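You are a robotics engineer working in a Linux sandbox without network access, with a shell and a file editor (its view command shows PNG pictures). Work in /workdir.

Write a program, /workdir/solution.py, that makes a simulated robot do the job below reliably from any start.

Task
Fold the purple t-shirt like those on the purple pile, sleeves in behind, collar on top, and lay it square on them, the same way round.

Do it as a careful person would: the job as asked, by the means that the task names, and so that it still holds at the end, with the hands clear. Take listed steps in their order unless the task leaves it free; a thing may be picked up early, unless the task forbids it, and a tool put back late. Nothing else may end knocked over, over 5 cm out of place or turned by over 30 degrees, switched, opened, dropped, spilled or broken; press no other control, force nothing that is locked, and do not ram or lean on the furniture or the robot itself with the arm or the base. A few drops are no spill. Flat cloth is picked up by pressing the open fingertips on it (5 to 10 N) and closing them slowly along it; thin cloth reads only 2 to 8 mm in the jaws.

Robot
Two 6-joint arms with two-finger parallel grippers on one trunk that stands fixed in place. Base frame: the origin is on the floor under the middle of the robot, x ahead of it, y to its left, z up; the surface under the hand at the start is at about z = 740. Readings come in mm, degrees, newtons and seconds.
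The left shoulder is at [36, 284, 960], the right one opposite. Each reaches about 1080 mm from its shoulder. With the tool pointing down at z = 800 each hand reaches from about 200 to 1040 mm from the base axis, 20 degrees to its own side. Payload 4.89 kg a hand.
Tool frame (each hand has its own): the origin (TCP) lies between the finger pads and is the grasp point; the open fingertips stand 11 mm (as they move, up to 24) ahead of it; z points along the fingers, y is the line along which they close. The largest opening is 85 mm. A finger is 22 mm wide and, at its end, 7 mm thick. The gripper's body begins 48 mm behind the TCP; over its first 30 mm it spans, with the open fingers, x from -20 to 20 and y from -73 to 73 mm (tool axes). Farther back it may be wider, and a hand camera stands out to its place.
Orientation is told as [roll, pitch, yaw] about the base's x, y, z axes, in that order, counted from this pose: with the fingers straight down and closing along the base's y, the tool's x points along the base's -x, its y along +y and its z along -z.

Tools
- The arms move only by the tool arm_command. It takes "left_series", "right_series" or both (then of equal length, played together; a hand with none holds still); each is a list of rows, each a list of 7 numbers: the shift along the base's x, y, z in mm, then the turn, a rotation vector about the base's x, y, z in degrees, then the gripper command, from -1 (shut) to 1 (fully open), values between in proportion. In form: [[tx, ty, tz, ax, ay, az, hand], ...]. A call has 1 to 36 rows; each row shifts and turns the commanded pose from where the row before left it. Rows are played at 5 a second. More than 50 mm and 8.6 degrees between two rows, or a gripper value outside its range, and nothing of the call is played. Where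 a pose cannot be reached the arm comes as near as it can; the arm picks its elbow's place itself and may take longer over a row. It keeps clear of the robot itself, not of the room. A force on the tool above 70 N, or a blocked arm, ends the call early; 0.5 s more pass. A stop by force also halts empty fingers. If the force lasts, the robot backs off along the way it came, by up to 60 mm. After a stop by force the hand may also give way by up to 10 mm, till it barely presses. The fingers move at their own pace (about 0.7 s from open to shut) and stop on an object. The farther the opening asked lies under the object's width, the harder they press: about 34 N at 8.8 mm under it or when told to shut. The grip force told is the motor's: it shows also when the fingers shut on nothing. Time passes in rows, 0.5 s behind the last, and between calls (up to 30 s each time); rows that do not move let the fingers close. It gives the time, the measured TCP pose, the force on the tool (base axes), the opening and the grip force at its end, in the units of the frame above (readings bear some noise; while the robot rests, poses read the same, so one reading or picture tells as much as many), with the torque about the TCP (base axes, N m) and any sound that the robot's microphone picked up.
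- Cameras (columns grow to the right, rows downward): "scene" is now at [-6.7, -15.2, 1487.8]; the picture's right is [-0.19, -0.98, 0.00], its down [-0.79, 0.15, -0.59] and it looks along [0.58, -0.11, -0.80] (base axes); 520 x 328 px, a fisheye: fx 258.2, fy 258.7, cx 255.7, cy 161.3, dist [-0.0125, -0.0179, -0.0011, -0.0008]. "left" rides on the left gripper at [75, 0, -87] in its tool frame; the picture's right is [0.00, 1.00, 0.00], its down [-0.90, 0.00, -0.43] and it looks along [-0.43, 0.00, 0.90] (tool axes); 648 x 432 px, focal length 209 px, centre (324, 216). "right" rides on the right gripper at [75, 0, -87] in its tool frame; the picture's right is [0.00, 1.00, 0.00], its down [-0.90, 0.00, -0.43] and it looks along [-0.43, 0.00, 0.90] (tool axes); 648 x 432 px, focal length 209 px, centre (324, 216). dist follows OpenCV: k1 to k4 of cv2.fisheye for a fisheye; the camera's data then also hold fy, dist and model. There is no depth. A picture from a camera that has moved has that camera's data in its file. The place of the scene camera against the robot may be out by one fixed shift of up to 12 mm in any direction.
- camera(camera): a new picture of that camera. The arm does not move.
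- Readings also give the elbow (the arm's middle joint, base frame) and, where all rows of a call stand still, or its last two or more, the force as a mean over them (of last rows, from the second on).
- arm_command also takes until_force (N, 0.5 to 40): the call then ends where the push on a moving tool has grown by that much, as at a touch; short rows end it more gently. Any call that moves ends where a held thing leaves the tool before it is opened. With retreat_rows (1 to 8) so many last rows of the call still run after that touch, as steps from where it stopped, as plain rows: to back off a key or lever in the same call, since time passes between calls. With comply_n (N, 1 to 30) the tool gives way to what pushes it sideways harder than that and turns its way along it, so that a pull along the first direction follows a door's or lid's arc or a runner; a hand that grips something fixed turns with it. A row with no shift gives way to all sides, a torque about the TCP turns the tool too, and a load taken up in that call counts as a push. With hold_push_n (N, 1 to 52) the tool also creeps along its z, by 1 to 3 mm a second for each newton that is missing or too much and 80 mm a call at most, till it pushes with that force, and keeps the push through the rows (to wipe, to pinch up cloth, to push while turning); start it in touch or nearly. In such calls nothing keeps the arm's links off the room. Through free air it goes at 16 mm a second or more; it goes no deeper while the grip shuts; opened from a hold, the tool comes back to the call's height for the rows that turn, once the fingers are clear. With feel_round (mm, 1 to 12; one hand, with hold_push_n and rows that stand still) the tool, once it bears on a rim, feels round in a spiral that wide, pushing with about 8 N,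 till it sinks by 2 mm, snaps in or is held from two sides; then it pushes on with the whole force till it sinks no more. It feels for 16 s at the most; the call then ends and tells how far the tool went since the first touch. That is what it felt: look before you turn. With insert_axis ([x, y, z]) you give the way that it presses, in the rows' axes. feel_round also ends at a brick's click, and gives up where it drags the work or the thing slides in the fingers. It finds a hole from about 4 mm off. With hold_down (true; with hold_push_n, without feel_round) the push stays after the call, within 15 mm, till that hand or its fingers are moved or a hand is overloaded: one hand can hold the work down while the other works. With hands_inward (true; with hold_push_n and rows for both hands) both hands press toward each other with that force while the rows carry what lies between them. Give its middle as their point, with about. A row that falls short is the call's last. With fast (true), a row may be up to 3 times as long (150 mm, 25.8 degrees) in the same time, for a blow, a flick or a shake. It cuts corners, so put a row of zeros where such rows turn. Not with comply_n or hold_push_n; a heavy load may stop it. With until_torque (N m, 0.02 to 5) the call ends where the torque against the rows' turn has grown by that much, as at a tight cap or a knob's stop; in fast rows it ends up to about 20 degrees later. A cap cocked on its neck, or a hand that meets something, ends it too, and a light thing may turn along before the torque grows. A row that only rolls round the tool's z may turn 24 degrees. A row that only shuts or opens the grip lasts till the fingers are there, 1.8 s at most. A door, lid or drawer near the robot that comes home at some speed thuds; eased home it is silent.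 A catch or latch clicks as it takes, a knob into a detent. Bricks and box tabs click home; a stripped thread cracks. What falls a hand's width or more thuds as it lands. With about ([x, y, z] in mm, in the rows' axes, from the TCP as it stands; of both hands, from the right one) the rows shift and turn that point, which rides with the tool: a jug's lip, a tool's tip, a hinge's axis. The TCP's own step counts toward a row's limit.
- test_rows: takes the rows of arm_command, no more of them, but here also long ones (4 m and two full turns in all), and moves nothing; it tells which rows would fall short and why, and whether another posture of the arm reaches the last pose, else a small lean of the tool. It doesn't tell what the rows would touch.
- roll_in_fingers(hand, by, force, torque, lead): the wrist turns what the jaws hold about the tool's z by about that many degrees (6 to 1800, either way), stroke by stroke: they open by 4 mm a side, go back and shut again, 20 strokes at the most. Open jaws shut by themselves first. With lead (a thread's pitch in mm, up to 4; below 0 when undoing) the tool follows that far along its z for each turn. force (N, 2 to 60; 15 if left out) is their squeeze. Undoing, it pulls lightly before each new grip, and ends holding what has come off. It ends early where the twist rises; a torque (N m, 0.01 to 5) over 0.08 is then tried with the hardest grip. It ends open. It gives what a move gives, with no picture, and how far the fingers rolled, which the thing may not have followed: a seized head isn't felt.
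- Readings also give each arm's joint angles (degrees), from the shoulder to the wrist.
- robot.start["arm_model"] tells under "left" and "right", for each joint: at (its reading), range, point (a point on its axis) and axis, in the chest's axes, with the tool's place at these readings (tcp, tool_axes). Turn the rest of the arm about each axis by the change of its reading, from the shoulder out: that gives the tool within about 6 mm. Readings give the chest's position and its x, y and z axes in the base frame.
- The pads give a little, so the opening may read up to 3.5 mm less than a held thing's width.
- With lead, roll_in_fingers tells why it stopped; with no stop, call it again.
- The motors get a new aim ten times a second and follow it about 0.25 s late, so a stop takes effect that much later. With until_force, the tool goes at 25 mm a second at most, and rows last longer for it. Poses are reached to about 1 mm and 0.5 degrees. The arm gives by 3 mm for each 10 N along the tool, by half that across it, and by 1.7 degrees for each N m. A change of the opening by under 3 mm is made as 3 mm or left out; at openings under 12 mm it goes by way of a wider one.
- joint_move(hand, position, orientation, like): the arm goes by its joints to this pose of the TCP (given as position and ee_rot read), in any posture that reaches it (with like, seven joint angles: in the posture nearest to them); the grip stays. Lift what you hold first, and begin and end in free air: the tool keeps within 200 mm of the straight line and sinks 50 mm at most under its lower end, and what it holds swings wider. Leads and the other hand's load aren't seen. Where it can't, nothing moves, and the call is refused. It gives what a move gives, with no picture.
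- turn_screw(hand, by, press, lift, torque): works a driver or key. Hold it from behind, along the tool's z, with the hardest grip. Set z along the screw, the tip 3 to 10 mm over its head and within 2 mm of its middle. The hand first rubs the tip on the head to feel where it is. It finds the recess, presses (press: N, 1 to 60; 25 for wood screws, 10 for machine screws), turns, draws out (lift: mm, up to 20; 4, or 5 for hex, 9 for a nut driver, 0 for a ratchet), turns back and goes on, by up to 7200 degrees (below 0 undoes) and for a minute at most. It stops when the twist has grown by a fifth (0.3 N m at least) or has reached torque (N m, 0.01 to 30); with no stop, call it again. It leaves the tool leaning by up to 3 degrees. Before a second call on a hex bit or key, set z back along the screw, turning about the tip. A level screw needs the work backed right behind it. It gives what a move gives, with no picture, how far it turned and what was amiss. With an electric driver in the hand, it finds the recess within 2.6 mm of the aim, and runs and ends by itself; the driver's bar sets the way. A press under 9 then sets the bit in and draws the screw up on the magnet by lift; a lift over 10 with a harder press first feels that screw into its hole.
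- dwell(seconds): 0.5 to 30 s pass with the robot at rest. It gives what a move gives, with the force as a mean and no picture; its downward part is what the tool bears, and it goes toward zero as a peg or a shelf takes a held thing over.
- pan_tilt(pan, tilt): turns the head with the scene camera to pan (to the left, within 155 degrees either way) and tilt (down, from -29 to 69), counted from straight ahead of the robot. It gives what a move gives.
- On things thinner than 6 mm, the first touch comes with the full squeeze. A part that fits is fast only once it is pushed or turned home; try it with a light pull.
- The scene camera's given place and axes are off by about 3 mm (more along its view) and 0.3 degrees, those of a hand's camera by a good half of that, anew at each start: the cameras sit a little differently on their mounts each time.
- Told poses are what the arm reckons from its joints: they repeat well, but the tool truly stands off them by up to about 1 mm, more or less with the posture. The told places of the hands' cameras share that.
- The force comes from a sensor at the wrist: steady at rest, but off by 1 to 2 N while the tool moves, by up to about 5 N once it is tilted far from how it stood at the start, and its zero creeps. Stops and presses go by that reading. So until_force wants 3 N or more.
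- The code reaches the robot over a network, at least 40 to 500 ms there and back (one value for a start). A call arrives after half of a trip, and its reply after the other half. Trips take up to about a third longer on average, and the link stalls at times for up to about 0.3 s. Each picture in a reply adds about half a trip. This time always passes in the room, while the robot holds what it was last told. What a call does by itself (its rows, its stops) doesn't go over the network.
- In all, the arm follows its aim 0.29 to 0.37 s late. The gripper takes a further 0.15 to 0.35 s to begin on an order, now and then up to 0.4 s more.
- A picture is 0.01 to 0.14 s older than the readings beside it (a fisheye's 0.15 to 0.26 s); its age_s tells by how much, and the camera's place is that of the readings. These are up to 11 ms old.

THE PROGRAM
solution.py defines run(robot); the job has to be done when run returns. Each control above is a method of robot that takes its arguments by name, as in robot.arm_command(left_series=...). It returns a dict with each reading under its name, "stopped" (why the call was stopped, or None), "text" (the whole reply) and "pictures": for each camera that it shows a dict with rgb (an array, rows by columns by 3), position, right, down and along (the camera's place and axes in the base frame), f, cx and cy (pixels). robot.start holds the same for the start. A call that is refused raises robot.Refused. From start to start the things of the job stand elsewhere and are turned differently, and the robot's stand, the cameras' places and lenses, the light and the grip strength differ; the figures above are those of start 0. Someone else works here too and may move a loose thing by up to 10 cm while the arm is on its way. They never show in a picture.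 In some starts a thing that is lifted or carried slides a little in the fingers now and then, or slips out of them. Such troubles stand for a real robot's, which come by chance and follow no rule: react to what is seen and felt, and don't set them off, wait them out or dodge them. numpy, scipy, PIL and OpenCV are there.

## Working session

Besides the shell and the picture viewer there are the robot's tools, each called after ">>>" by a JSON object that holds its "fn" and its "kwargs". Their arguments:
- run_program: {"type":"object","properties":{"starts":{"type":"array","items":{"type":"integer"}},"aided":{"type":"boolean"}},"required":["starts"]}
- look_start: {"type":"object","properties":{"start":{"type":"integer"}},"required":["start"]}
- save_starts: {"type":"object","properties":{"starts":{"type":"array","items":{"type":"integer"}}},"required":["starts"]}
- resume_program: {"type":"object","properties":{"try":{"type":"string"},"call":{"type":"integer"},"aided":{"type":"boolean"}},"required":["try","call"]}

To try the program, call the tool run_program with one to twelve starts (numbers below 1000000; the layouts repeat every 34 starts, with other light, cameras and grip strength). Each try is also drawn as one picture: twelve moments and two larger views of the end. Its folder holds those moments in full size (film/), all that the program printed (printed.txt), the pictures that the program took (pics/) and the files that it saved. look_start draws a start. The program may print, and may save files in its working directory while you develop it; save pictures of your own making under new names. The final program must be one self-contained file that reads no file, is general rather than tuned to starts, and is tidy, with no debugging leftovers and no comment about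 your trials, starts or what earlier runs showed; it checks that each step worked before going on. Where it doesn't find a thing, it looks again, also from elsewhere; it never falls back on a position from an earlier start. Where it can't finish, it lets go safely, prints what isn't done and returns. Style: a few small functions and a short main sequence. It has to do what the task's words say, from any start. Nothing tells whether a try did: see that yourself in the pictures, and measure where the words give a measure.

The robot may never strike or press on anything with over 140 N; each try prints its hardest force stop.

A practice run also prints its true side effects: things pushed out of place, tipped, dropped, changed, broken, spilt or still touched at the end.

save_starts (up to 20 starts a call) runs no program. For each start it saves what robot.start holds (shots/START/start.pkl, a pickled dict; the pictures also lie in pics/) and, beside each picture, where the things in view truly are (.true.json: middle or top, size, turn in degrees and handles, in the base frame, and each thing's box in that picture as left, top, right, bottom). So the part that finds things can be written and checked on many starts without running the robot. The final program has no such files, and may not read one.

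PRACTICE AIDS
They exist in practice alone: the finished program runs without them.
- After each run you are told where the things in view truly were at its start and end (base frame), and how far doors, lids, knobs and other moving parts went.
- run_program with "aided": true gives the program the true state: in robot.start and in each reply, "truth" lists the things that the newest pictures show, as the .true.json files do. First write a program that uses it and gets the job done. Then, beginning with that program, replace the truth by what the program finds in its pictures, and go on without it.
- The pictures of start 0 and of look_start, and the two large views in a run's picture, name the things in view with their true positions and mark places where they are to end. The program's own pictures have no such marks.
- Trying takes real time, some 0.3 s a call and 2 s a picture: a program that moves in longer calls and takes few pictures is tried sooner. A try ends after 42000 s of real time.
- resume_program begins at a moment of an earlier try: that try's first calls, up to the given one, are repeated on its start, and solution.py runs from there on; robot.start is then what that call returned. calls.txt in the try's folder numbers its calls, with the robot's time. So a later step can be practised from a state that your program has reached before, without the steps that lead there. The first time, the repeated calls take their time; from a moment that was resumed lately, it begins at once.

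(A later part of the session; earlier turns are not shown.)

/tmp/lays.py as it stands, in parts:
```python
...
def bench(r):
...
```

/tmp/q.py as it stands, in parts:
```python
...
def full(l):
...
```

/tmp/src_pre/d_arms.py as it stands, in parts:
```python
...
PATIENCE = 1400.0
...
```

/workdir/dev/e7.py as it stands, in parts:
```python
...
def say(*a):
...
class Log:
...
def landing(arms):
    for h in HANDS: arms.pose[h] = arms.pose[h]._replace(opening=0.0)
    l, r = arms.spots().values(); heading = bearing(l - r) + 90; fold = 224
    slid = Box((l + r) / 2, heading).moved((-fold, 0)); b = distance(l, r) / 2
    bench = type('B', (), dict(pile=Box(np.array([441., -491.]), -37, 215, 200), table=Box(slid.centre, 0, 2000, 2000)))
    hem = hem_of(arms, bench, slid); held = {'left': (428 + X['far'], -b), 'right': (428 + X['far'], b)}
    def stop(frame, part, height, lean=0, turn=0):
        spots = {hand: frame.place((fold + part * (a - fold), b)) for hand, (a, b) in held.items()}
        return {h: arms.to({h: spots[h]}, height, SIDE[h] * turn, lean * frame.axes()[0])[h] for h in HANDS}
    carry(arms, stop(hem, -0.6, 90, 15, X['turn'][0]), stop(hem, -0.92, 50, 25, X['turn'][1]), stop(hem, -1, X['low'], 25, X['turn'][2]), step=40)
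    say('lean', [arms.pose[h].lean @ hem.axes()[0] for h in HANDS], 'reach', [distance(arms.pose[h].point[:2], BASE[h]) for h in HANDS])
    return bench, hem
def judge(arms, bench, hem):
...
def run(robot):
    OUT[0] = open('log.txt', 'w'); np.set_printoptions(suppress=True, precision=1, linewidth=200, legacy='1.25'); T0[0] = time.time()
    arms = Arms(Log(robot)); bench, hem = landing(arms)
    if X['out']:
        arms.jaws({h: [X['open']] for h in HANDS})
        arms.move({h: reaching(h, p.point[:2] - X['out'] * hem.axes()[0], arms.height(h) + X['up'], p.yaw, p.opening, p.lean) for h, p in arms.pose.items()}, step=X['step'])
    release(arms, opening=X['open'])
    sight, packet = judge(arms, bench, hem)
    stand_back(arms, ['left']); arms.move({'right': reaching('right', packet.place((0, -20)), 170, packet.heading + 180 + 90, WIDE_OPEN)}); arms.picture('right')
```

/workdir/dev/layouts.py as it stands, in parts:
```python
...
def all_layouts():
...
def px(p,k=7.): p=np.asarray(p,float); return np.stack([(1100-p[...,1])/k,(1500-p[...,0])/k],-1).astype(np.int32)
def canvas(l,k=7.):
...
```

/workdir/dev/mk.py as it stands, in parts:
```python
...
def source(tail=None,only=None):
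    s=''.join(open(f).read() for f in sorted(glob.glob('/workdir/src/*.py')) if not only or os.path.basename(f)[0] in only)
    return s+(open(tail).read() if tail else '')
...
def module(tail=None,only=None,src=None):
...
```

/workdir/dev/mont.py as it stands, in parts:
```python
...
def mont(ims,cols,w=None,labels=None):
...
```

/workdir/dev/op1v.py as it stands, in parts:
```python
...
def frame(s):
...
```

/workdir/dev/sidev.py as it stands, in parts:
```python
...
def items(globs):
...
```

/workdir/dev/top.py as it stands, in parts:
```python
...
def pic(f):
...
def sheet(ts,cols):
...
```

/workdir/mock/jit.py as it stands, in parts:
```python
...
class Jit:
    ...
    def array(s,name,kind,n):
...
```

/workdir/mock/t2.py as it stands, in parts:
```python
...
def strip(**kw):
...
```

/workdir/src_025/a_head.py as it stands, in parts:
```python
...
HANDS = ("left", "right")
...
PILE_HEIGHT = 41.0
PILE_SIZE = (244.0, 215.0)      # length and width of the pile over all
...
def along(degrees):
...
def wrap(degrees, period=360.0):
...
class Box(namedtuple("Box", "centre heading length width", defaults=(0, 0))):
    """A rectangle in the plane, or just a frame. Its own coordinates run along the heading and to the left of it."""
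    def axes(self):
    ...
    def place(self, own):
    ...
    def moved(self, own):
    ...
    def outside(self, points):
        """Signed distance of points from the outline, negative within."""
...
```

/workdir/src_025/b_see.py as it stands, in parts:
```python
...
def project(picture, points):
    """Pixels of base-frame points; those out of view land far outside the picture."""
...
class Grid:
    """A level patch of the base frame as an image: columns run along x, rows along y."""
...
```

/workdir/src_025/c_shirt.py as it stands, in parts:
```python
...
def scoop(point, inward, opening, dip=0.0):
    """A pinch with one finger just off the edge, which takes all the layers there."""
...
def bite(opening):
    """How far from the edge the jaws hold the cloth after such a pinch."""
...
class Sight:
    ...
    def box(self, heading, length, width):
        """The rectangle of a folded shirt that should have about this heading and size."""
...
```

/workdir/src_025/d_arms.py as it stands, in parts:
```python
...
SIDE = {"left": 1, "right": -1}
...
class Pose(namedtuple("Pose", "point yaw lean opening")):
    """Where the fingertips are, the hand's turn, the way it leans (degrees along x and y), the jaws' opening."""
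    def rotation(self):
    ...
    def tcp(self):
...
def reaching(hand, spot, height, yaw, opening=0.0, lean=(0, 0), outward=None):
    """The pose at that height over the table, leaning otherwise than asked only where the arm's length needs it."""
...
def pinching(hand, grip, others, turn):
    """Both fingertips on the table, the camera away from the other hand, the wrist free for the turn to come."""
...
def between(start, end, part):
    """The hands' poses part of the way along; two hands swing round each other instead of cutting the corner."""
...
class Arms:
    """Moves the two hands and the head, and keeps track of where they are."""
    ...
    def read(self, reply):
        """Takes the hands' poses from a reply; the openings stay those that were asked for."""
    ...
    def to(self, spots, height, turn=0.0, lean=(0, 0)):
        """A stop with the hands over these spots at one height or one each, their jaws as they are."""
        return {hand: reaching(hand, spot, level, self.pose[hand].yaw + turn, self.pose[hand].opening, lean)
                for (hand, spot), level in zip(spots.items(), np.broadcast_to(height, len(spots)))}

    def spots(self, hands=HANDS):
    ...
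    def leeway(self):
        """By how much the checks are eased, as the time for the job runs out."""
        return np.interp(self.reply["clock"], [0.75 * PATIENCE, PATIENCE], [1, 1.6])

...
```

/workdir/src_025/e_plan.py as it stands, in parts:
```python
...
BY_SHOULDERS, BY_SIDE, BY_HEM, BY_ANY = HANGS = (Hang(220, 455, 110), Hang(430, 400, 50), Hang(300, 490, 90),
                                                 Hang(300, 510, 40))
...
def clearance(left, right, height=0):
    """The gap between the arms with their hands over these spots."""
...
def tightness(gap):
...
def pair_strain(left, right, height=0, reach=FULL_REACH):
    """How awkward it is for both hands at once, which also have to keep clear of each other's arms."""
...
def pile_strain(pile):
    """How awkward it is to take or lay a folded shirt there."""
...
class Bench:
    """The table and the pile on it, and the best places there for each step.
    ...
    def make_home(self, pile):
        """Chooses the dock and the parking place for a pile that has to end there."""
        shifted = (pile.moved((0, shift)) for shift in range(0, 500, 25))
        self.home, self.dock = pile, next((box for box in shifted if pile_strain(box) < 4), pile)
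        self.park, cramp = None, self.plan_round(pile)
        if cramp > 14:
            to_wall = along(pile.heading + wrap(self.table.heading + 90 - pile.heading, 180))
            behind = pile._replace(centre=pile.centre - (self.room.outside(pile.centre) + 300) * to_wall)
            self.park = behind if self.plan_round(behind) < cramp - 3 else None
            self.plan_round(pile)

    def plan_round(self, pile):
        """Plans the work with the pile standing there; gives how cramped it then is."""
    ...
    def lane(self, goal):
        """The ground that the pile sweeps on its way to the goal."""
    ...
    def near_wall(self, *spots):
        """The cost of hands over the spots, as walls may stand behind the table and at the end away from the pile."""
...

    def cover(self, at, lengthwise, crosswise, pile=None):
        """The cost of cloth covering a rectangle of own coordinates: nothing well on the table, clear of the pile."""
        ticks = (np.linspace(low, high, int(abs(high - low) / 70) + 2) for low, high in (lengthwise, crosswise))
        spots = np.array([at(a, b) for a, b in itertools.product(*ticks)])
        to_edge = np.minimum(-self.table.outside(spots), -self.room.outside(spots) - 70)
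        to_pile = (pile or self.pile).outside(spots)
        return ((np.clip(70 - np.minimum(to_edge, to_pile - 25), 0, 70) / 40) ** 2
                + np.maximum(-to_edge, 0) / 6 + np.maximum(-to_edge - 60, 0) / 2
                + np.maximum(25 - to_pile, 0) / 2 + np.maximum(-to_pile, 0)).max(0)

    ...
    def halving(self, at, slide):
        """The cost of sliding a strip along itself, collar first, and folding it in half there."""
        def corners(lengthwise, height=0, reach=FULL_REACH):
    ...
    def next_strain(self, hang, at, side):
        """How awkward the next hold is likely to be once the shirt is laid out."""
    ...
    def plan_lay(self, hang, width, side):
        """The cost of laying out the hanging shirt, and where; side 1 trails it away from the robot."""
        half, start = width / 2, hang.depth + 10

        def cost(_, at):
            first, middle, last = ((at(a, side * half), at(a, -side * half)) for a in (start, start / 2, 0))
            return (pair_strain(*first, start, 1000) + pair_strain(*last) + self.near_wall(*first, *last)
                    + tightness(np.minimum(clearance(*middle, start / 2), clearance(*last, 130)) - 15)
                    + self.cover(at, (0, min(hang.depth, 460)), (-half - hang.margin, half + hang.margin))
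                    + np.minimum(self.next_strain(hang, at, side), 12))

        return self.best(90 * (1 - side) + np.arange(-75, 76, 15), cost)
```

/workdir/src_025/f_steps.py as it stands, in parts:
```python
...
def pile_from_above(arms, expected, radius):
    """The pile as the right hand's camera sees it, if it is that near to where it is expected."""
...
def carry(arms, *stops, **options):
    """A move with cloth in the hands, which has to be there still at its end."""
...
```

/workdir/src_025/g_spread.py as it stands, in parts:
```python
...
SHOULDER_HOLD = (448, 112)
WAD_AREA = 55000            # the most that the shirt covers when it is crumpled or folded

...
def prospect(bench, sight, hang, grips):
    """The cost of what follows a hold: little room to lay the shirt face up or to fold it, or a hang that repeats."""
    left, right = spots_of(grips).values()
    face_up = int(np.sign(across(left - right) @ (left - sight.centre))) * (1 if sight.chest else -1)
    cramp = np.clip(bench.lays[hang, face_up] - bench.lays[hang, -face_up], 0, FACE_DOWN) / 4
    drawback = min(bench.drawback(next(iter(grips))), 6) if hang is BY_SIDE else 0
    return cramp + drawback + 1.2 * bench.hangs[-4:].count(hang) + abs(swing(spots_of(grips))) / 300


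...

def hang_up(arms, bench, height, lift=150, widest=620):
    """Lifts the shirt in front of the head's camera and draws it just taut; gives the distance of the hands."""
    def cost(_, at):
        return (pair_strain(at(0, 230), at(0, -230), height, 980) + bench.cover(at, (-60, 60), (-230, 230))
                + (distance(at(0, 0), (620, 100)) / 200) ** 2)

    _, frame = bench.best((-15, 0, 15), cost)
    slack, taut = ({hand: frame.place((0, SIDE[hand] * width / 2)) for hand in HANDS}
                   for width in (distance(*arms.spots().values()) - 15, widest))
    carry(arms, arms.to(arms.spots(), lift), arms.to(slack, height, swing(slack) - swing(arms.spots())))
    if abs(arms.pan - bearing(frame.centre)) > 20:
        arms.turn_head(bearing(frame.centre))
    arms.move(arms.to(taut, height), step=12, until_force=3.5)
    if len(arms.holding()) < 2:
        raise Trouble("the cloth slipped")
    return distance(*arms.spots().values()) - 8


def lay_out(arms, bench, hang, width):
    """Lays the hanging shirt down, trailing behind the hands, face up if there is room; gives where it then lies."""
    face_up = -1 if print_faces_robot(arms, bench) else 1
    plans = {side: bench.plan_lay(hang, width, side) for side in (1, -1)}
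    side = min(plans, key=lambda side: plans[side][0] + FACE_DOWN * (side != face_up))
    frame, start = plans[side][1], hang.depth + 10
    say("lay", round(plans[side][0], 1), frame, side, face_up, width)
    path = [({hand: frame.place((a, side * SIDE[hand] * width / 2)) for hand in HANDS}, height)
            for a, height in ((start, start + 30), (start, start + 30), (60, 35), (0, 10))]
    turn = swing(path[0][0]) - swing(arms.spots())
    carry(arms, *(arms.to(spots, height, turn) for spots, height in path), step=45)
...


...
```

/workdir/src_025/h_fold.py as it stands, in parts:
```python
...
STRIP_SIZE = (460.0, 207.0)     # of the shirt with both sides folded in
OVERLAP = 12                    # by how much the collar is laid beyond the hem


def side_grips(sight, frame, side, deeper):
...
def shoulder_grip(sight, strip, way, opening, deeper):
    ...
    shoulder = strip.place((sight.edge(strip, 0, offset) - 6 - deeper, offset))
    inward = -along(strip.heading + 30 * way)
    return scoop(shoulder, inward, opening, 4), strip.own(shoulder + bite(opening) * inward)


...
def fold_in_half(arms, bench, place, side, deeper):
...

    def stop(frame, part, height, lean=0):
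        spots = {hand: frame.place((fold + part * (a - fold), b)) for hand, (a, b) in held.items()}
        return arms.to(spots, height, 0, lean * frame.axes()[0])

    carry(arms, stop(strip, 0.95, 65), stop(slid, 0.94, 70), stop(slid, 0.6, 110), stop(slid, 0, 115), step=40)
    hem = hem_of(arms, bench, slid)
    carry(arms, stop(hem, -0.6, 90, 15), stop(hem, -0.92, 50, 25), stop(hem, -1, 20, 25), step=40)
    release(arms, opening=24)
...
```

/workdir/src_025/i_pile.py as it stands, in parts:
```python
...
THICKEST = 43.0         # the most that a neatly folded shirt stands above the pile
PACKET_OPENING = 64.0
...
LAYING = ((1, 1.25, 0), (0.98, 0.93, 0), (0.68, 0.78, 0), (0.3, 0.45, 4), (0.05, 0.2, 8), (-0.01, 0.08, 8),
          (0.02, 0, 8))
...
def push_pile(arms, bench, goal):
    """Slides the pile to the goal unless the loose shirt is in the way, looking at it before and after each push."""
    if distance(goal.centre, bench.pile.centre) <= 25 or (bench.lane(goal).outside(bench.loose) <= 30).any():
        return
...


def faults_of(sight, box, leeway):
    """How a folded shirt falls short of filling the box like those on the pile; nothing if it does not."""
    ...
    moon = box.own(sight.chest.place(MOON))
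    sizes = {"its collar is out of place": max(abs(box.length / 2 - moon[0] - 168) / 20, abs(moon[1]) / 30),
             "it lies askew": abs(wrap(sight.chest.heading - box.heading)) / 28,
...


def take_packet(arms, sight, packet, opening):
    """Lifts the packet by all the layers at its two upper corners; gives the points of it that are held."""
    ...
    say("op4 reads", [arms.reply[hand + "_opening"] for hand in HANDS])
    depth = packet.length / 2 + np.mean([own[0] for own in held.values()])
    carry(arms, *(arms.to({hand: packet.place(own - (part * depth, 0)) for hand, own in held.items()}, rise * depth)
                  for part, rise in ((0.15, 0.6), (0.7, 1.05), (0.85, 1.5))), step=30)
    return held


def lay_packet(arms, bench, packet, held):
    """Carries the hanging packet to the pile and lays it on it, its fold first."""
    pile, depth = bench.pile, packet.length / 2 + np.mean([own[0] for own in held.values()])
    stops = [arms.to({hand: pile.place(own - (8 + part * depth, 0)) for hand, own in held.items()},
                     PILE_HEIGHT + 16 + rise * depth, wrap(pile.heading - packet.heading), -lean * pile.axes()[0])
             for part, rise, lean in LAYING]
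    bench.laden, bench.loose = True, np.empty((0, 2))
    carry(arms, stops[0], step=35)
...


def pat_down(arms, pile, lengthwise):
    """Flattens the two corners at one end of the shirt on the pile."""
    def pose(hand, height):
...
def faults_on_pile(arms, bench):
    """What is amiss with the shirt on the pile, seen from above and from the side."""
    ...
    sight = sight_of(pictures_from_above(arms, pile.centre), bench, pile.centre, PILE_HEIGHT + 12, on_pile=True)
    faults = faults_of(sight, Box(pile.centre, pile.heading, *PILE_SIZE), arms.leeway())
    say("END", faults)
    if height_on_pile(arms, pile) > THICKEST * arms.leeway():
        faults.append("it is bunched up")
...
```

View /tmp/m.png

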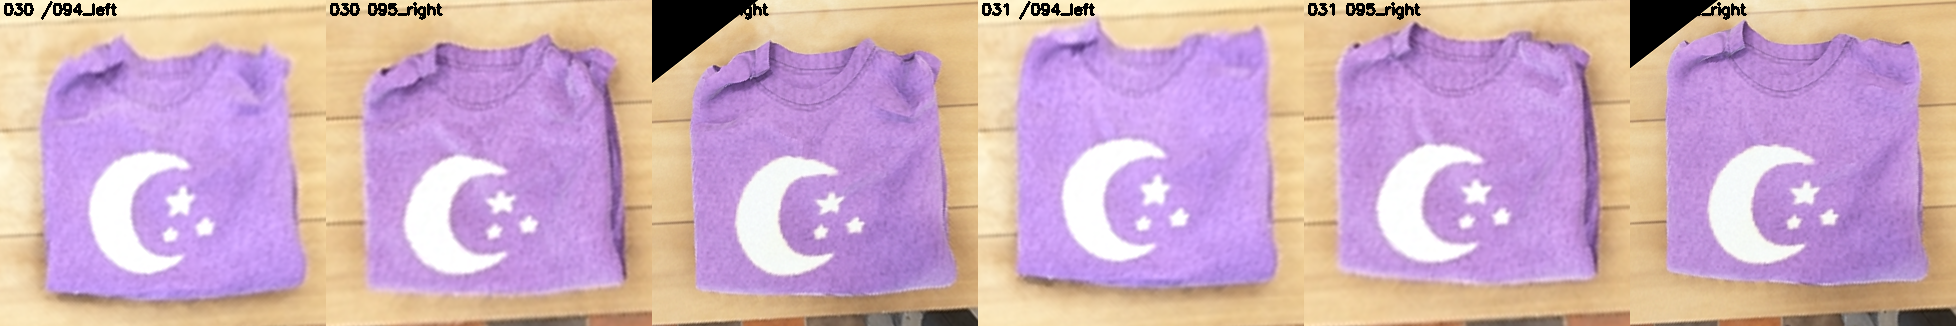

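```bash
cd /workdir; python3 - <<'EOF'
def sub(f,a,b):
    p='/workdir/src/'+f; t=open(p).read(); assert t.count(a)==1,(f,a,t.count(a)); open(p,'w').write(t.replace(a,b))
# arms.to: a turn for each hand
sub('d_arms.py','''        """A stop with the hands over these spots at one height or one each, their jaws as they are."""
        return {hand: reaching(hand, spot, level, self.pose[hand].yaw + turn, self.pose[hand].opening, lean)
                for (hand, spot), level in zip(spots.items(), np.broadcast_to(height, len(spots)))}
''','''        """A stop with the hands over these spots, their jaws as they are; height and turn may be one for each."""
        return {hand: reaching(hand, spots[hand], level, self.pose[hand].yaw + by, self.pose[hand].opening, lean)
                for hand, level, by in np.broadcast(list(spots), height, turn)}
''')
# op3
sub('h_fold.py','''OVERLAP = 12                    # by how much the collar is laid beyond the hem
''','''OVERLAP = 12                    # by how much the collar is laid beyond the hem
SHOULDER_SLANT = 30             # of the jaws that hold the strip's shoulders; mirrored, it tips the collar over
''')
sub('h_fold.py','along(strip.heading + 30 * way)','along(strip.heading + SHOULDER_SLANT * way)')
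sub('h_fold.py','''    def stop(frame, part, height, lean=0):
        spots = {hand: frame.place((fold + part * (a - fold), b)) for hand, (a, b) in held.items()}
        return arms.to(spots, height, 0, lean * frame.axes()[0])
''','''    def stop(frame, part, height, lean=0, mirrored=0):
        spots = {hand: frame.place((fold + part * (a - fold), b)) for hand, (a, b) in held.items()}
        return arms.to(spots, height, np.multiply((2, -2), mirrored * SHOULDER_SLANT), lean * frame.axes()[0])
''')
sub('h_fold.py','''    carry(arms, stop(hem, -0.6, 90, 15), stop(hem, -0.92, 50, 25), stop(hem, -1, 20, 25), step=40)''',
'''    carry(arms, stop(hem, -0.6, 90, 15, 0.7), stop(hem, -0.92, 58, 25, 1), stop(hem, -1, 42, 25, 1), step=40)''')
# op4
sub('i_pile.py','''    depth = packet.length / 2 + np.mean([own[0] for own in held.values()])
    carry(arms, *(arms.to({hand: packet.place(own - (part * depth, 0)) for hand, own in held.items()}, rise * depth)
                  for part, rise in ((0.15, 0.6), (0.7, 1.05), (0.85, 1.5))), step=30)
    return held
''','''    for hand in HANDS:  # jaws that reach no other way than crosswise hold the packet shorter
        held[hand][0] -= 24 * max(0.9 - abs(along(arms.pose[hand].yaw + 90) @ packet.axes()[0]), 0)
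    lifting = ((0.15, 0.6), (0.7, 1.05), (0.85, 1.5))
    carry(arms, *(arms.to(*over_packet(packet, held, part, rise)) for part, rise in lifting), step=30)
    return held
''')
sub('i_pile.py','''def take_packet(''','''def over_packet(packet, held, part, rise, level=0.0):
    """The hands' spots and heights, that part of the way to the fold and so many lengths of the packet up."""
    own = np.array([held[hand] for hand in HANDS])
    lengths = packet.length / 2 + own[:, 0]
    return dict(zip(HANDS, packet.place(own - np.outer(lengths, (part, 0))))), level + rise * lengths


def take_packet(''')
sub('i_pile.py','''    pile, depth = bench.pile, packet.length / 2 + np.mean([own[0] for own in held.values()])
    stops = [arms.to({hand: pile.place(own - (8 + part * depth, 0)) for hand, own in held.items()},
                     PILE_HEIGHT + 16 + rise * depth, wrap(pile.heading - packet.heading), -lean * pile.axes()[0])
             for part, rise, lean in LAYING]
''','''    goal = Box(bench.pile.place((-8, 0)), bench.pile.heading, *packet[2:])
    stops = [arms.to(*over_packet(goal, held, part, rise, PILE_HEIGHT + 16), wrap(goal.heading - packet.heading),
                     -lean * goal.axes()[0]) for part, rise, lean in LAYING]
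''')
sub('i_pile.py','(bench.lane(goal).outside(bench.loose) <= 30).any()','(bench.lane(goal).outside(bench.loose) <= 20).any()')
sub('i_pile.py','abs(box.length / 2 - moon[0] - 168) / 20','abs(box.length / 2 - moon[0] - 166) / 22')
EOF
python3 - <<'EOF'
t=open('/workdir/dev/e7.py').read()
t=t[:t.index("    sight, packet = judge(arms, bench, hem)")]+'''    sight, packet = judge(arms, bench, hem)
    pile = pile_from_above(arms, bench.pile, 150); say('pile', pile); bench.pile = pile
    lay_packet(arms, bench, packet, take_packet(arms, sight, packet, PACKET_OPENING))
    for lengthwise in (78, -88):
        pat_down(arms, bench.pile, lengthwise)
    print(faults_on_pile(arms, bench))
'''
import re
t=re.sub(r"X = dict\(open.*","X = dict(open=24, out=0, up=2, step=20, low=50, turn=(42, 60, 60), far=0)",t).replace("stop(hem, -0.92, 50,","stop(hem, -0.92, 62,")
open('/workdir/dev/e7.py','w').write(t)
EOF
python3 dev/mk.py dev/e7.py; python3 - <<'EOF'
import sys; sys.path[:0]=['/workdir']
import numpy as np, solution as S
a=S.Arms.__new__(S.Arms); a.pose={h:S.Pose(np.array([500,0,900.]),0.,np.zeros(2),0.) for h in S.HANDS}
r=a.to({'left':np.array([500,100.]),'right':np.array([500,-100.])},[10,20],np.array([60,-60])); print(r, [type(k) for k in r])
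print(a.to({'right':np.array([500,-100.])},30))
EOF
```

```text
{np.str_('left'): Pose(point=array([500., 100., 750.]), yaw=np.float64(59.99999999999999), lean=array([0., 0.]), opening=0.0), np.str_('right'): Pose(point=array([ 500., -100.,  760.]), yaw=np.float64(-59.99999999999999), lean=array([0., 0.]), opening=0.0)} [<class 'numpy.str_'>, <class 'numpy.str_'>]
{np.str_('right'): Pose(point=array([ 500., -100.,  770.]), yaw=np.float64(0.0), lean=array([0., 0.]), opening=0.0)}
```

```bash
cd /workdir; cat > /tmp/sub.py <<'EOF'
def sub(f,a,b):
    p='/workdir/src/'+f; t=open(p).read(); assert t.count(a)==1,(f,a,t.count(a)); open(p,'w').write(t.replace(a,b))
EOF
python3 - <<'EOF'
exec(open('/tmp/sub.py').read())
sub('d_arms.py','''        return {hand: reaching(hand, spots[hand], level, self.pose[hand].yaw + by, self.pose[hand].opening, lean)
                for hand, level, by in np.broadcast(list(spots), height, turn)}
''','''        heights, turns = np.broadcast_to(height, len(spots)), np.broadcast_to(turn, len(spots))
        return {hand: reaching(hand, spots[hand], level, self.pose[hand].yaw + by, self.pose[hand].opening, lean)
                for hand, level, by in zip(spots, heights, turns)}
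''')
EOF
python3 dev/mk.py dev/e7.py
```

```text
(no output)
```

>>> {"fn": "resume_program", "kwargs": {"try": "025_start406", "call": 63, "aided": true}}

```text
start 406: the program ran to its end; ended at 240 s after 29 calls; force stops 0; side effects: none; picture: runs/032_start406/film.png
truly, at the start (base frame, mm): purple t-shirt middle [707.0, -307.0, 766.0], its own corners (two of the hem, then the upper outer ends) [[657.0, -220.0, 742.0], [695.0, -381.0, 742.0], [721.0, -374.0, 756.0], [728.0, -231.0, 741.0]], the middle of its top edge [764.0, -418.0, 748.0], 20% lying open; folded purple t-shirt middle [453.0, -485.0, 771.0], turned -128.0 degrees; folded purple t-shirt middle [468.0, -486.0, 750.0], turned -131.0 degrees
truly, at the end (base frame, mm): purple t-shirt middle [445.0, -473.0, 793.0], its own corners (two of the hem, then the upper outer ends) [[552.0, -504.0, 785.0], [442.0, -599.0, 783.0], [462.0, -487.0, 786.0], [453.0, -493.0, 796.0]], the middle of its top edge [533.0, -537.0, 784.0], 29% lying open; folded purple t-shirt middle [453.0, -485.0, 771.0], turned -128.0 degrees; folded purple t-shirt middle [468.0, -486.0, 750.0], turned -131.0 degrees
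{'open': 24, 'out': 0, 'up': 2, 'step': 20, 'low': 50, 'turn': (42, 60, 60), 'far': 0} Box(centre=array([ 757.4, -151.2]), heading=313.2586049128225, length=226.68505335471636, width=229.12531762776658) []
[]
```

```bash
cd /workdir; grep '^==' runs/032_start406/log.txt | cut -c1-200; python3 /tmp/slant.py '032*'; cat > /tmp/e7w.py <<'EOF'
import sys,glob; sys.path[:0]=['/workdir/dev','/workdir']
import top,numpy as np,cv2,solution as S
ts=[]
for r in sys.argv[1:]:
    F=sorted(glob.glob('/workdir/runs/%s*/pics/*t.png'%r))[-6:]
    for f,(c,h,z) in zip(F,[((765,-155.),312,757)]*2+[((451,-488.),-40,781)]+[((451,-488.),-40,792)]*3):
        p=top.pic(f)
        g=S.Grid((0,0),150,300/326); P=np.dstack([S.Box(np.array(c),h).place(g.points),np.full(g.points.shape[:2],z)]); v=np.ascontiguousarray(cv2.remap(p['rgb'],S.project(p,P.astype(np.float32)),None,cv2.INTER_CUBIC).transpose(1,0,2)[::-1,::-1][:326,:326])
        if f==F[-1]: v=np.ascontiguousarray(p['rgb'][:326,161:487])
        cv2.putText(v,r+' '+f[-13:-4],(3,14),0,0.5,(0,0,0),2); ts.append(v)
top.sheet(ts,6)
EOF
rm -f /tmp/m.png; python3 /tmp/e7w.py 032
```

```text
== hem [-0. 12.] 204 1
== lean [-17.99028102393213, 24.867354572854524] reach [989.9378150079029, 704.0291720395007]
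== faults: moon [-35.  18.] turn -4 out 13 creases 0.007
== packet Box(centre=array([ 757.4, -151.2]), heading=313.2586049128225, length=226.68505335471636, width=229.12531762776658)
== pile Box(centre=array([ 454.7, -486.3]), heading=-40.23364220090705, length=213.8693833707026, width=194.10661790238626)
== corners {'left': array([95.3, 96. ]), 'right': array([ 95.3, -96. ])}
== op4 reads [8.8, 11.2]
== faults: moon [-51.  16.] turn 0 out 14 creases 0.061
== END []
== side view [21 23 25 27 29 32 34 38 41 38 36 36 34 34 29 23 20 20 28 33 35 36 32 27  0] 39.0
032 406 real  head  -47 slant  81  25 reach  977  705 tilt  12 fold mid   -0 skew  -4 top 37 == END []
```

View /tmp/m.png

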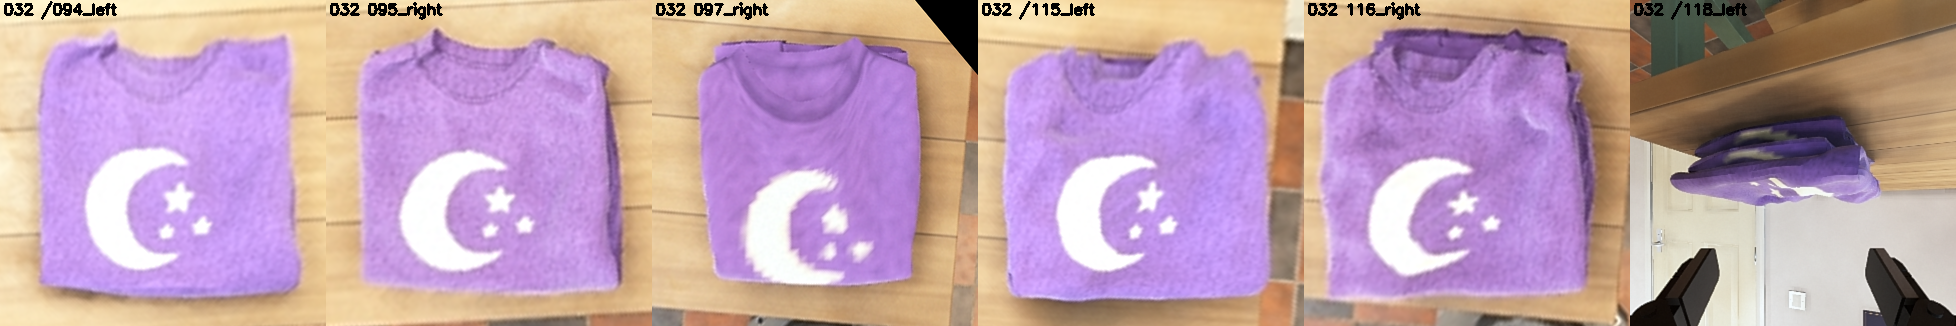

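```bash
cd /workdir; python3 - <<'EOF'
exec(open('/tmp/sub.py').read())
sub('h_fold.py','stop(hem, -0.92, 58, 25, 1), stop(hem, -1, 42, 25, 1)','stop(hem, -0.92, 62, 25, 1), stop(hem, -1, 48, 25, 1)')
# lays: hands well on the table, clear of the lane to the parking place
sub('e_plan.py','''        half, start = width / 2, hang.depth + 10

        def cost(_, at):
            first, middle, last = ((at(a, side * half), at(a, -side * half)) for a in (start, start / 2, 0))
            return (pair_strain(*first, start, 1000) + pair_strain(*last) + self.near_wall(*first, *last)
                    + tightness(np.minimum(clearance(*middle, start / 2), clearance(*last, 130)) - 15)
                    + self.cover(at, (0, min(hang.depth, 460)), (-half - hang.margin, half + hang.margin))
                    + np.minimum(self.next_strain(hang, at, side), 12))
''','''        half, start, lane = width / 2, hang.depth + 10, self.lane(self.park or self.pile)

        def cost(_, at):
            first, middle, last = ((at(a, side * half), at(a, -side * half)) for a in (start, start / 2, 0))
            return (pair_strain(*first, start, 1000) + pair_strain(*last) + self.near_wall(*first, *last)
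                    + tightness(np.minimum(clearance(*middle, start / 2), clearance(*last, 130)) - 15)
                    + self.cover(at, (0, min(hang.depth, 460)), (-half - hang.margin, half + hang.margin), lane)
                    + self.near_edge(*middle, *last) + np.minimum(self.next_strain(hang, at, side), 12))
''')
sub('e_plan.py','''    def cover(self,''','''    def near_edge(self, *spots):
        """The cost of letting go of the cloth over the spots, from where it might slide off the table."""
        return sum(np.maximum(self.table.outside(spot) + 40, 0) for spot in spots)

    def cover(self,''')
sub('g_spread.py','bench.hangs[-4:].count(hang)','bench.hangs[-8:].count(hang)')
EOF
cat > /tmp/lays2.py <<'EOF'
import sys,time;sys.path[:0]=['/workdir/dev','/workdir/mock','/workdir']
from layouts import all_layouts,canvas,px,mont
import numpy as np,cv2,mk
S=mk.module(); S.say=lambda *a:None
from multiprocessing import Pool
K=6.
def draw(im,frame,poly,col,t=1): cv2.polylines(im,[px(frame.place(poly),K)],True,col,t)
def one(n):
    l=all_layouts()[n]; b=S.Bench(S.Box(*l['table']),S.Box(l['pile'][0],l['pile'][1],215,200)); ims=[]; txt=''
    for parked in ((0,1) if b.park else (0,)):
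        if parked: b.plan_round(b.park)
        txt+='%2d p%d '%(n,parked)
        for hang,w in ((S.BY_SHOULDERS,220),(S.BY_HEM,300),(S.BY_SIDE,430),(S.BY_ANY,200),(S.BY_ANY,350),(S.BY_ANY,500)):
            im=canvas(l,K); cv2.polylines(im,[px(b.pile.corners(),K)],True,(0,0,0),2)
            for side,col in ((1,(0,120,0)),(-1,(200,0,0))):
                c,f=b.plan_lay(hang,w,side); m=w/2+hang.margin; d=min(hang.depth,460)
                draw(im,f,[(0,m),(d,m),(d,-m),(0,-m)],col); draw(im,f,[(0,w/2),(0,-w/2)],col,3); txt+='%6.1f'%c
            txt+=' |'; ims.append(im)
        txt+='\n'
    return txt,ims
if __name__=='__main__':
    ns=[int(a) for a in sys.argv[1:]]
    R=Pool(2).map(one,ns); print('shoulders | hem | side | any200 | any350 | any500')
    for t,_ in R: print(t,end='')
    ims=sum((i for _,i in R[:3]),[])[:36]; cv2.imwrite('/tmp/m.png',mont(ims,6,None,list(range(len(ims)))))
EOF
rm -f /tmp/m.png; python3 /tmp/lays2.py 1 28 32 6 13 23 19 16 12 0
```

```text
multiprocessing.pool.RemoteTraceback: 
"""
Traceback (most recent call last):
  File "/tmp/lays2.py", line 9, in one
    l=all_layouts()[n]; b=S.Bench(S.Box(*l['table']),S.Box(l['pile'][0],l['pile'][1],215,200)); ims=[]; txt=''
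                          ~~~~~~~^^^^^^^^^^^^^^^^^^^^^^^^^^^^^^^^^^^^^^^^^^^^^^^^^^^^^^^^^^^^^
AttributeError: 'Bench' object has no attribute 'park'
"""

The above exception was the direct cause of the following exception:

Traceback (most recent call last):
  File "/tmp/lays2.py", line 23, in <module>
    R=Pool(2).map(one,ns); print('shoulders | hem | side | any200 | any350 | any500')
AttributeError: 'Bench' object has no attribute 'park'
```

View /tmp/m.png

```text
The path /tmp/m.png does not exist. Please provide a valid path.
```

```bash
cd /workdir; python3 - <<'EOF'
exec(open('/tmp/sub.py').read())
sub('e_plan.py','''        self.home, self.dock = pile, next((box for box in shifted if pile_strain(box) < 4), pile)
        self.park, cramp = None, self.plan_round(pile)
''','''        self.home, self.dock, self.park = pile, next((box for box in shifted if pile_strain(box) < 4), pile), None
        cramp = self.plan_round(pile)
''')
EOF
rm -f /tmp/m.png; time python3 /tmp/lays2.py 1 28 32 6 13 23 19 16 12 0
```

```text
shoulders | hem | side | any200 | any350 | any500
 1 p0   48.8   4.7 |  72.2  19.2 |  45.4   5.5 |  49.9   1.9 |  78.3   7.2 | 123.3  30.1 |
 1 p1   12.6   4.8 |  27.4   7.5 |  29.5   4.9 |   0.7   0.4 |  45.6   4.0 | 115.6  17.4 |
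28 p0   88.9  28.1 | 130.6  51.7 |  95.0  36.3 | 121.5  13.7 | 146.8  39.6 | 175.6  76.1 |
28 p1   13.2  10.1 |  46.7  13.4 |  61.9   7.6 |   1.5   0.5 |  47.1   9.9 | 156.8  13.9 |
32 p0   15.1   7.7 |  15.6  15.7 |  10.1   3.4 |   8.5   0.9 |  25.0   3.3 |  86.0  14.2 |
 6 p0   87.0  23.2 | 112.6  39.3 |  89.8  25.7 |  98.1   9.7 | 128.8  27.5 | 168.0  67.8 |
 6 p1   12.3  15.2 |  61.9  20.3 |  68.8   6.4 |   1.2   0.7 |  58.0  11.2 | 162.2  24.7 |
13 p0   33.5   5.0 |  56.1  14.9 |  31.3   2.6 |  33.3   1.1 |  61.3   4.1 |  97.7  29.9 |
13 p1   15.1   5.0 |  45.4   8.9 |  22.9   2.6 |   0.9   0.8 |  37.2   3.4 |  97.7  13.6 |
23 p0   67.8  12.1 |  89.4  23.7 |  63.4  10.9 |  69.0   3.1 | 104.8  11.9 | 141.0  40.1 |
23 p1   16.2   6.7 |  63.2  13.2 |  46.0   6.9 |   0.9   0.6 |  70.2   7.7 | 133.7  19.6 |
19 p0    9.4   7.2 |   8.5   9.2 |   0.5   0.2 |   0.6   0.2 |   5.2   0.5 |  16.1   1.8 |
16 p0   12.6   7.3 |   8.1  12.2 |   0.5   0.2 |   1.1   0.4 |   1.7   0.4 |   4.4   0.6 |
12 p0    6.7   5.3 |   3.6   9.1 |   0.3   0.1 |   0.9   0.3 |   1.7   0.4 |   2.5   0.4 |
 0 p0    0.2   0.7 |   0.8   0.4 |   0.0   0.0 |   0.0   0.0 |   0.0   0.0 |   0.5   0.0 |
real	1m59.310s
user	3m40.889s
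sys	0m6.648s
```

View /tmp/m.png

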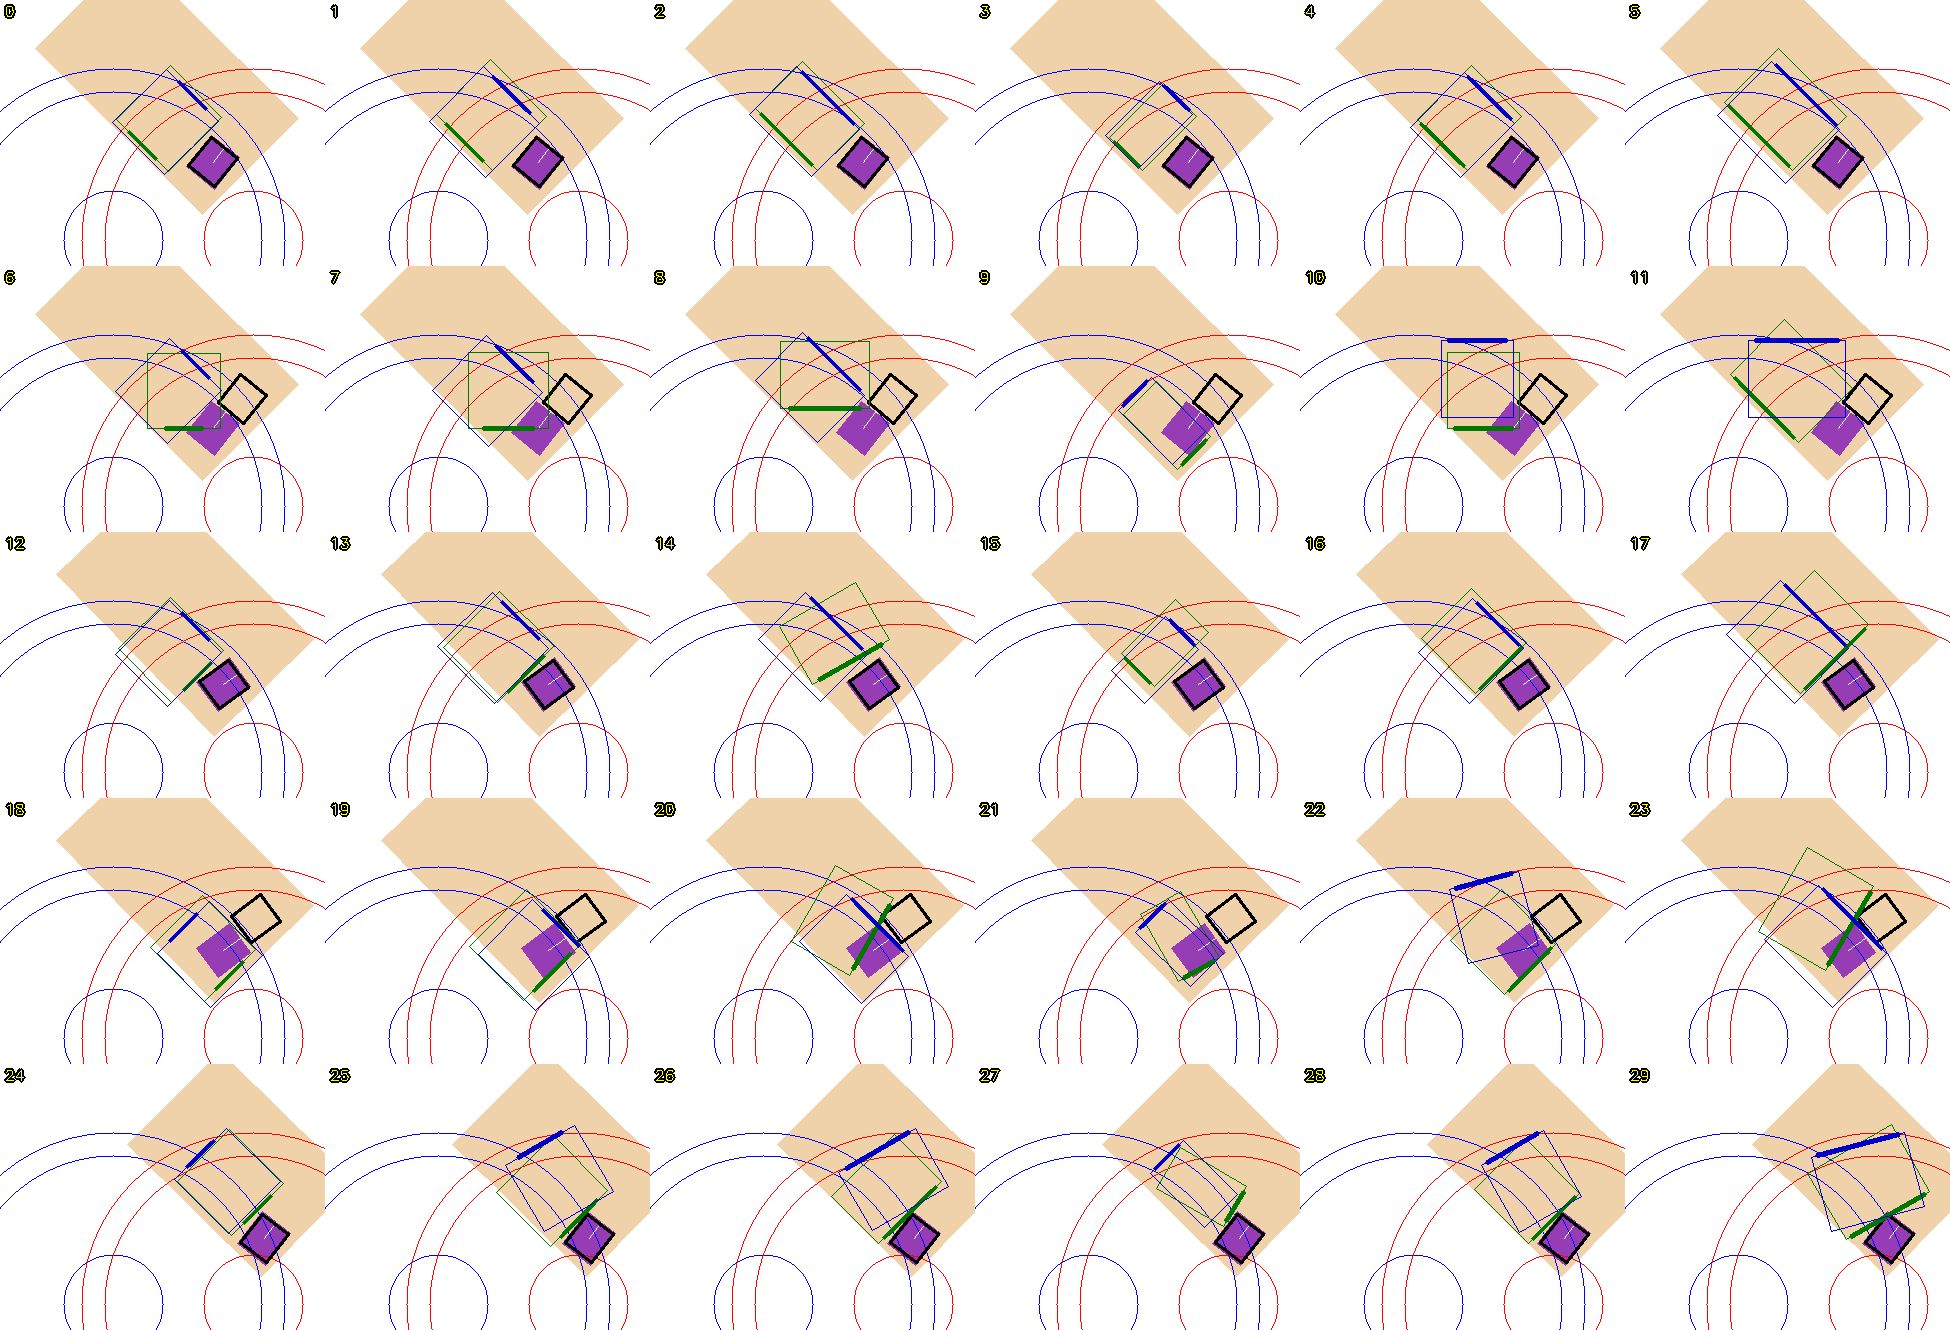

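```bash
cd /workdir; python3 - <<'EOF'
exec(open('/tmp/sub.py').read())
sub('g_spread.py','''WAD_AREA = 55000 ''','''WIDEST = 620                # no two points of the shirt are so far apart
NARROW = 200                # the hands' distance when the shirt cannot be laid out taut
WAD_AREA = 55000 ''')
sub('g_spread.py','lift=150, widest=620','lift=150, widest=WIDEST')
sub('g_spread.py','''    frame, start = plans[side][1], hang.depth + 10
''','''    one_hand_empty, no_room = width > WIDEST - 40, plans[side][0] > 40
    if width > NARROW and (one_hand_empty or no_room):
        return lay_out(arms, bench, BY_ANY, NARROW)
    frame, start = plans[side][1], hang.depth + 10
''')
sub('i_pile.py','''def faults_of(sight, box, leeway):''','''def faults_of(sight, box, leeway=1.0):''')
sub('i_pile.py','''Box(pile.centre, pile.heading, *PILE_SIZE), arms.leeway())''','''Box(pile.centre, pile.heading, *PILE_SIZE))''')
sub('i_pile.py','''> THICKEST * arms.leeway():''','''> THICKEST:''')
sub('d_arms.py','[0.75 * PATIENCE, PATIENCE]','[0.8 * PATIENCE, PATIENCE]')
EOF
cat > /tmp/gap.py <<'EOF'
import sys;sys.path[:0]=['/workdir/dev','/workdir/mock','/workdir']
from layouts import all_layouts
import numpy as np,mk
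S=mk.module(); S.say=lambda *a:None
from multiprocessing import Pool
# spheres in tool axes: gripper body, linkage (shut), camera, flange
B=np.array([(0,0,z,38) for z in range(-70,-230,-20)]+[(0,y,-55,20) for y in(-35,0,35)]+[(75,0,-87,28),(45,0,-110,20)],float)
def balls(p):
    r=p.rotation(); return p.tcp()+r.apply(B[:,:3]*(-1,1,-1))
def gap(a): return (np.linalg.norm(balls(a['left'])[:,None]-balls(a['right']),axis=-1)-B[:,3][:,None]-B[:,3]).min()
def path(stops): return min(gap(S.between(a,b,t)) for a,b in zip(stops,stops[1:]) for t in np.linspace(0,1,9))
def one(n):
    l=all_layouts()[n]; b=S.Bench(S.Box(*l['table']),S.Box(l['pile'][0],l['pile'][1],215,200)); txt='%2d'%n
    if b.park: b.plan_round(b.park)
    best=min(c for c,_ in b.plans.values())
    for key,(c,f) in b.plans.items():
        if c>best+8: continue
        slide=min(S.SLIDES,key=lambda s:b.halving(lambda *o:f.place(o),s)); slid=f.moved((slide,0)); A=S.Arms.__new__(S.Arms); G={};held={}
        for h,way in zip(S.HANDS,(-1,1)):
            inward=-S.along(f.heading+30*way); sh=f.place((450,93*way)); G[h]=S.scoop(sh,inward,46,4); held[h]=f.own(sh+S.bite(46)*inward)
        A.pose={h:S.pinching(h,G[h],[G[o].spot for o in G if o!=h],0) for h in G}
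        def stop(fr,part,height,lean=0,m=0): return A.to({h:fr.place((224+part*(a-224),bb)) for h,(a,bb) in held.items()},height,np.multiply((2,-2),m*30),lean*fr.axes()[0])
        old=path([stop(slid,0,115),stop(slid,-.6,90,15),stop(slid,-.92,50,25),stop(slid,-1,20,25)])
        st=[stop(slid,0,115),stop(slid,-.6,90,15,.7),stop(slid,-.92,62,25,1),stop(slid,-1,48,25,1)]; new=path(st)
        turned=[st[-1][h].yaw-A.pose[h].yaw for h in S.HANDS]
        pk=S.Box(f.place((slide+115,0)),f.heading+180); G={h:S.scoop(pk.place((97,96*s)),-S.along(s*25)@pk.axes(),64,6) for h,s in S.SIDE.items()}
        p4=gap({h:S.pinching(h,G[h],[G[o].spot for o in G if o!=h],0) for h in G})
        txt+=' | %s%+d old%4.0f new%4.0f op4%4.0f t%3.0f%4.0f'%(key[0][0],key[1],old,new,p4,*turned)
    return txt
if __name__=='__main__':
    for t in Pool(2).map(one,[0,1,2,3,6,7,9,12,13,14,16,19,20,23,27,28,31,32]): print(t)
EOF
time python3 /tmp/gap.py
```

```text
 0 | l+1 old  83 new  82 op4 100 t 60 -60 | l-1 old  84 new  84 op4 100 t 60 -60 | r+1 old  82 new  82 op4 100 t 60 -60 | r-1 old  79 new  77 op4 100 t 60 -60
 1 | l+1 old  82 new  80 op4 100 t 60 -60 | r+1 old  77 new  75 op4  96 t 60 -60 | r-1 old  76 new  74 op4  92 t 60 -60
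 2 | l+1 old  37 new  20 op4 100 t 60 -60 | l-1 old  84 new  84 op4 100 t 60 -60 | r+1 old  37 new  18 op4 100 t 60 -60 | r-1 old  37 new  13 op4  16 t 60 -60
 3 | l+1 old  79 new  79 op4 100 t 60 -60 | l-1 old  37 new  20 op4 100 t 60 -60 | r+1 old  77 new  74 op4  96 t 60 -60 | r-1 old  79 new  79 op4 100 t 60 -60
 6 | l+1 old  37 new  13 op4  14 t 60 -60 | r+1 old  79 new  78 op4  96 t 60 -60 | r-1 old  37 new  13 op4  90 t 60 -60
 7 | l+1 old  81 new  79 op4 100 t 60 -60 | r+1 old  76 new  74 op4  95 t 60 -60 | r-1 old  78 new  76 op4 100 t 60 -60
 9 | l+1 old  37 new  20 op4 100 t 60 -60 | r+1 old  37 new  18 op4 100 t 60 -60 | r-1 old  37 new   8 op4  19 t 60 -60
12 | l+1 old  84 new  84 op4 100 t 60 -60 | r+1 old  75 new  72 op4  93 t 60 -60 | r-1 old  37 new  13 op4  15 t 60 -60
13 | l+1 old  80 new  78 op4 100 t 60 -60 | r+1 old  82 new  81 op4 101 t 60 -60 | r-1 old  37 new  10 op4  21 t 60 -60
14 | l+1 old  82 new  81 op4 100 t 60 -60 | l-1 old  37 new  20 op4 100 t 60 -60 | r+1 old  76 new  74 op4  95 t 60 -60 | r-1 old  78 new  76 op4  97 t 60 -60
16 | r+1 old  77 new  75 op4  96 t 60 -60
19 | l+1 old  32 new  14 op4 100 t 60 -60 | r+1 old  37 new   7 op4  12 t 60 -60
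20 | l+1 old  37 new  20 op4 100 t 60 -60 | r+1 old  37 new  14 op4  94 t 60 -60 | r-1 old  76 new  74 op4  93 t 60 -60
23 | l+1 old  37 new  14 op4  93 t 60 -60 | r+1 old  37 new  14 op4  92 t 60 -60 | r-1 old  81 new  81 op4  96 t 60 -60
27 | l+1 old  37 new  20 op4 100 t 60 -60 | l-1 old  84 new  84 op4 100 t 60 -60 | r+1 old  37 new  15 op4  20 t 60 -60 | r-1 old  37 new  13 op4  91 t 60 -60
28 | l+1 old  76 new  74 op4  96 t 60 -60 | r+1 old  37 new  14 op4  94 t 60 -60 | r-1 old  37 new  12 op4  90 t 60 -60
31 | l+1 old  82 new  82 op4 100 t 60 -60 | l-1 old  84 new  84 op4 100 t 60 -60 | r+1 old  81 new  80 op4 100 t 60 -60 | r-1 old  82 new  81 op4 100 t 60 -60
32 | l+1 old  73 new  70 op4  89 t 60 -60 | l-1 old  80 new  79 op4  98 t 60 -60
real	2m2.018s
user	3m33.944s
sys	0m11.808s
```

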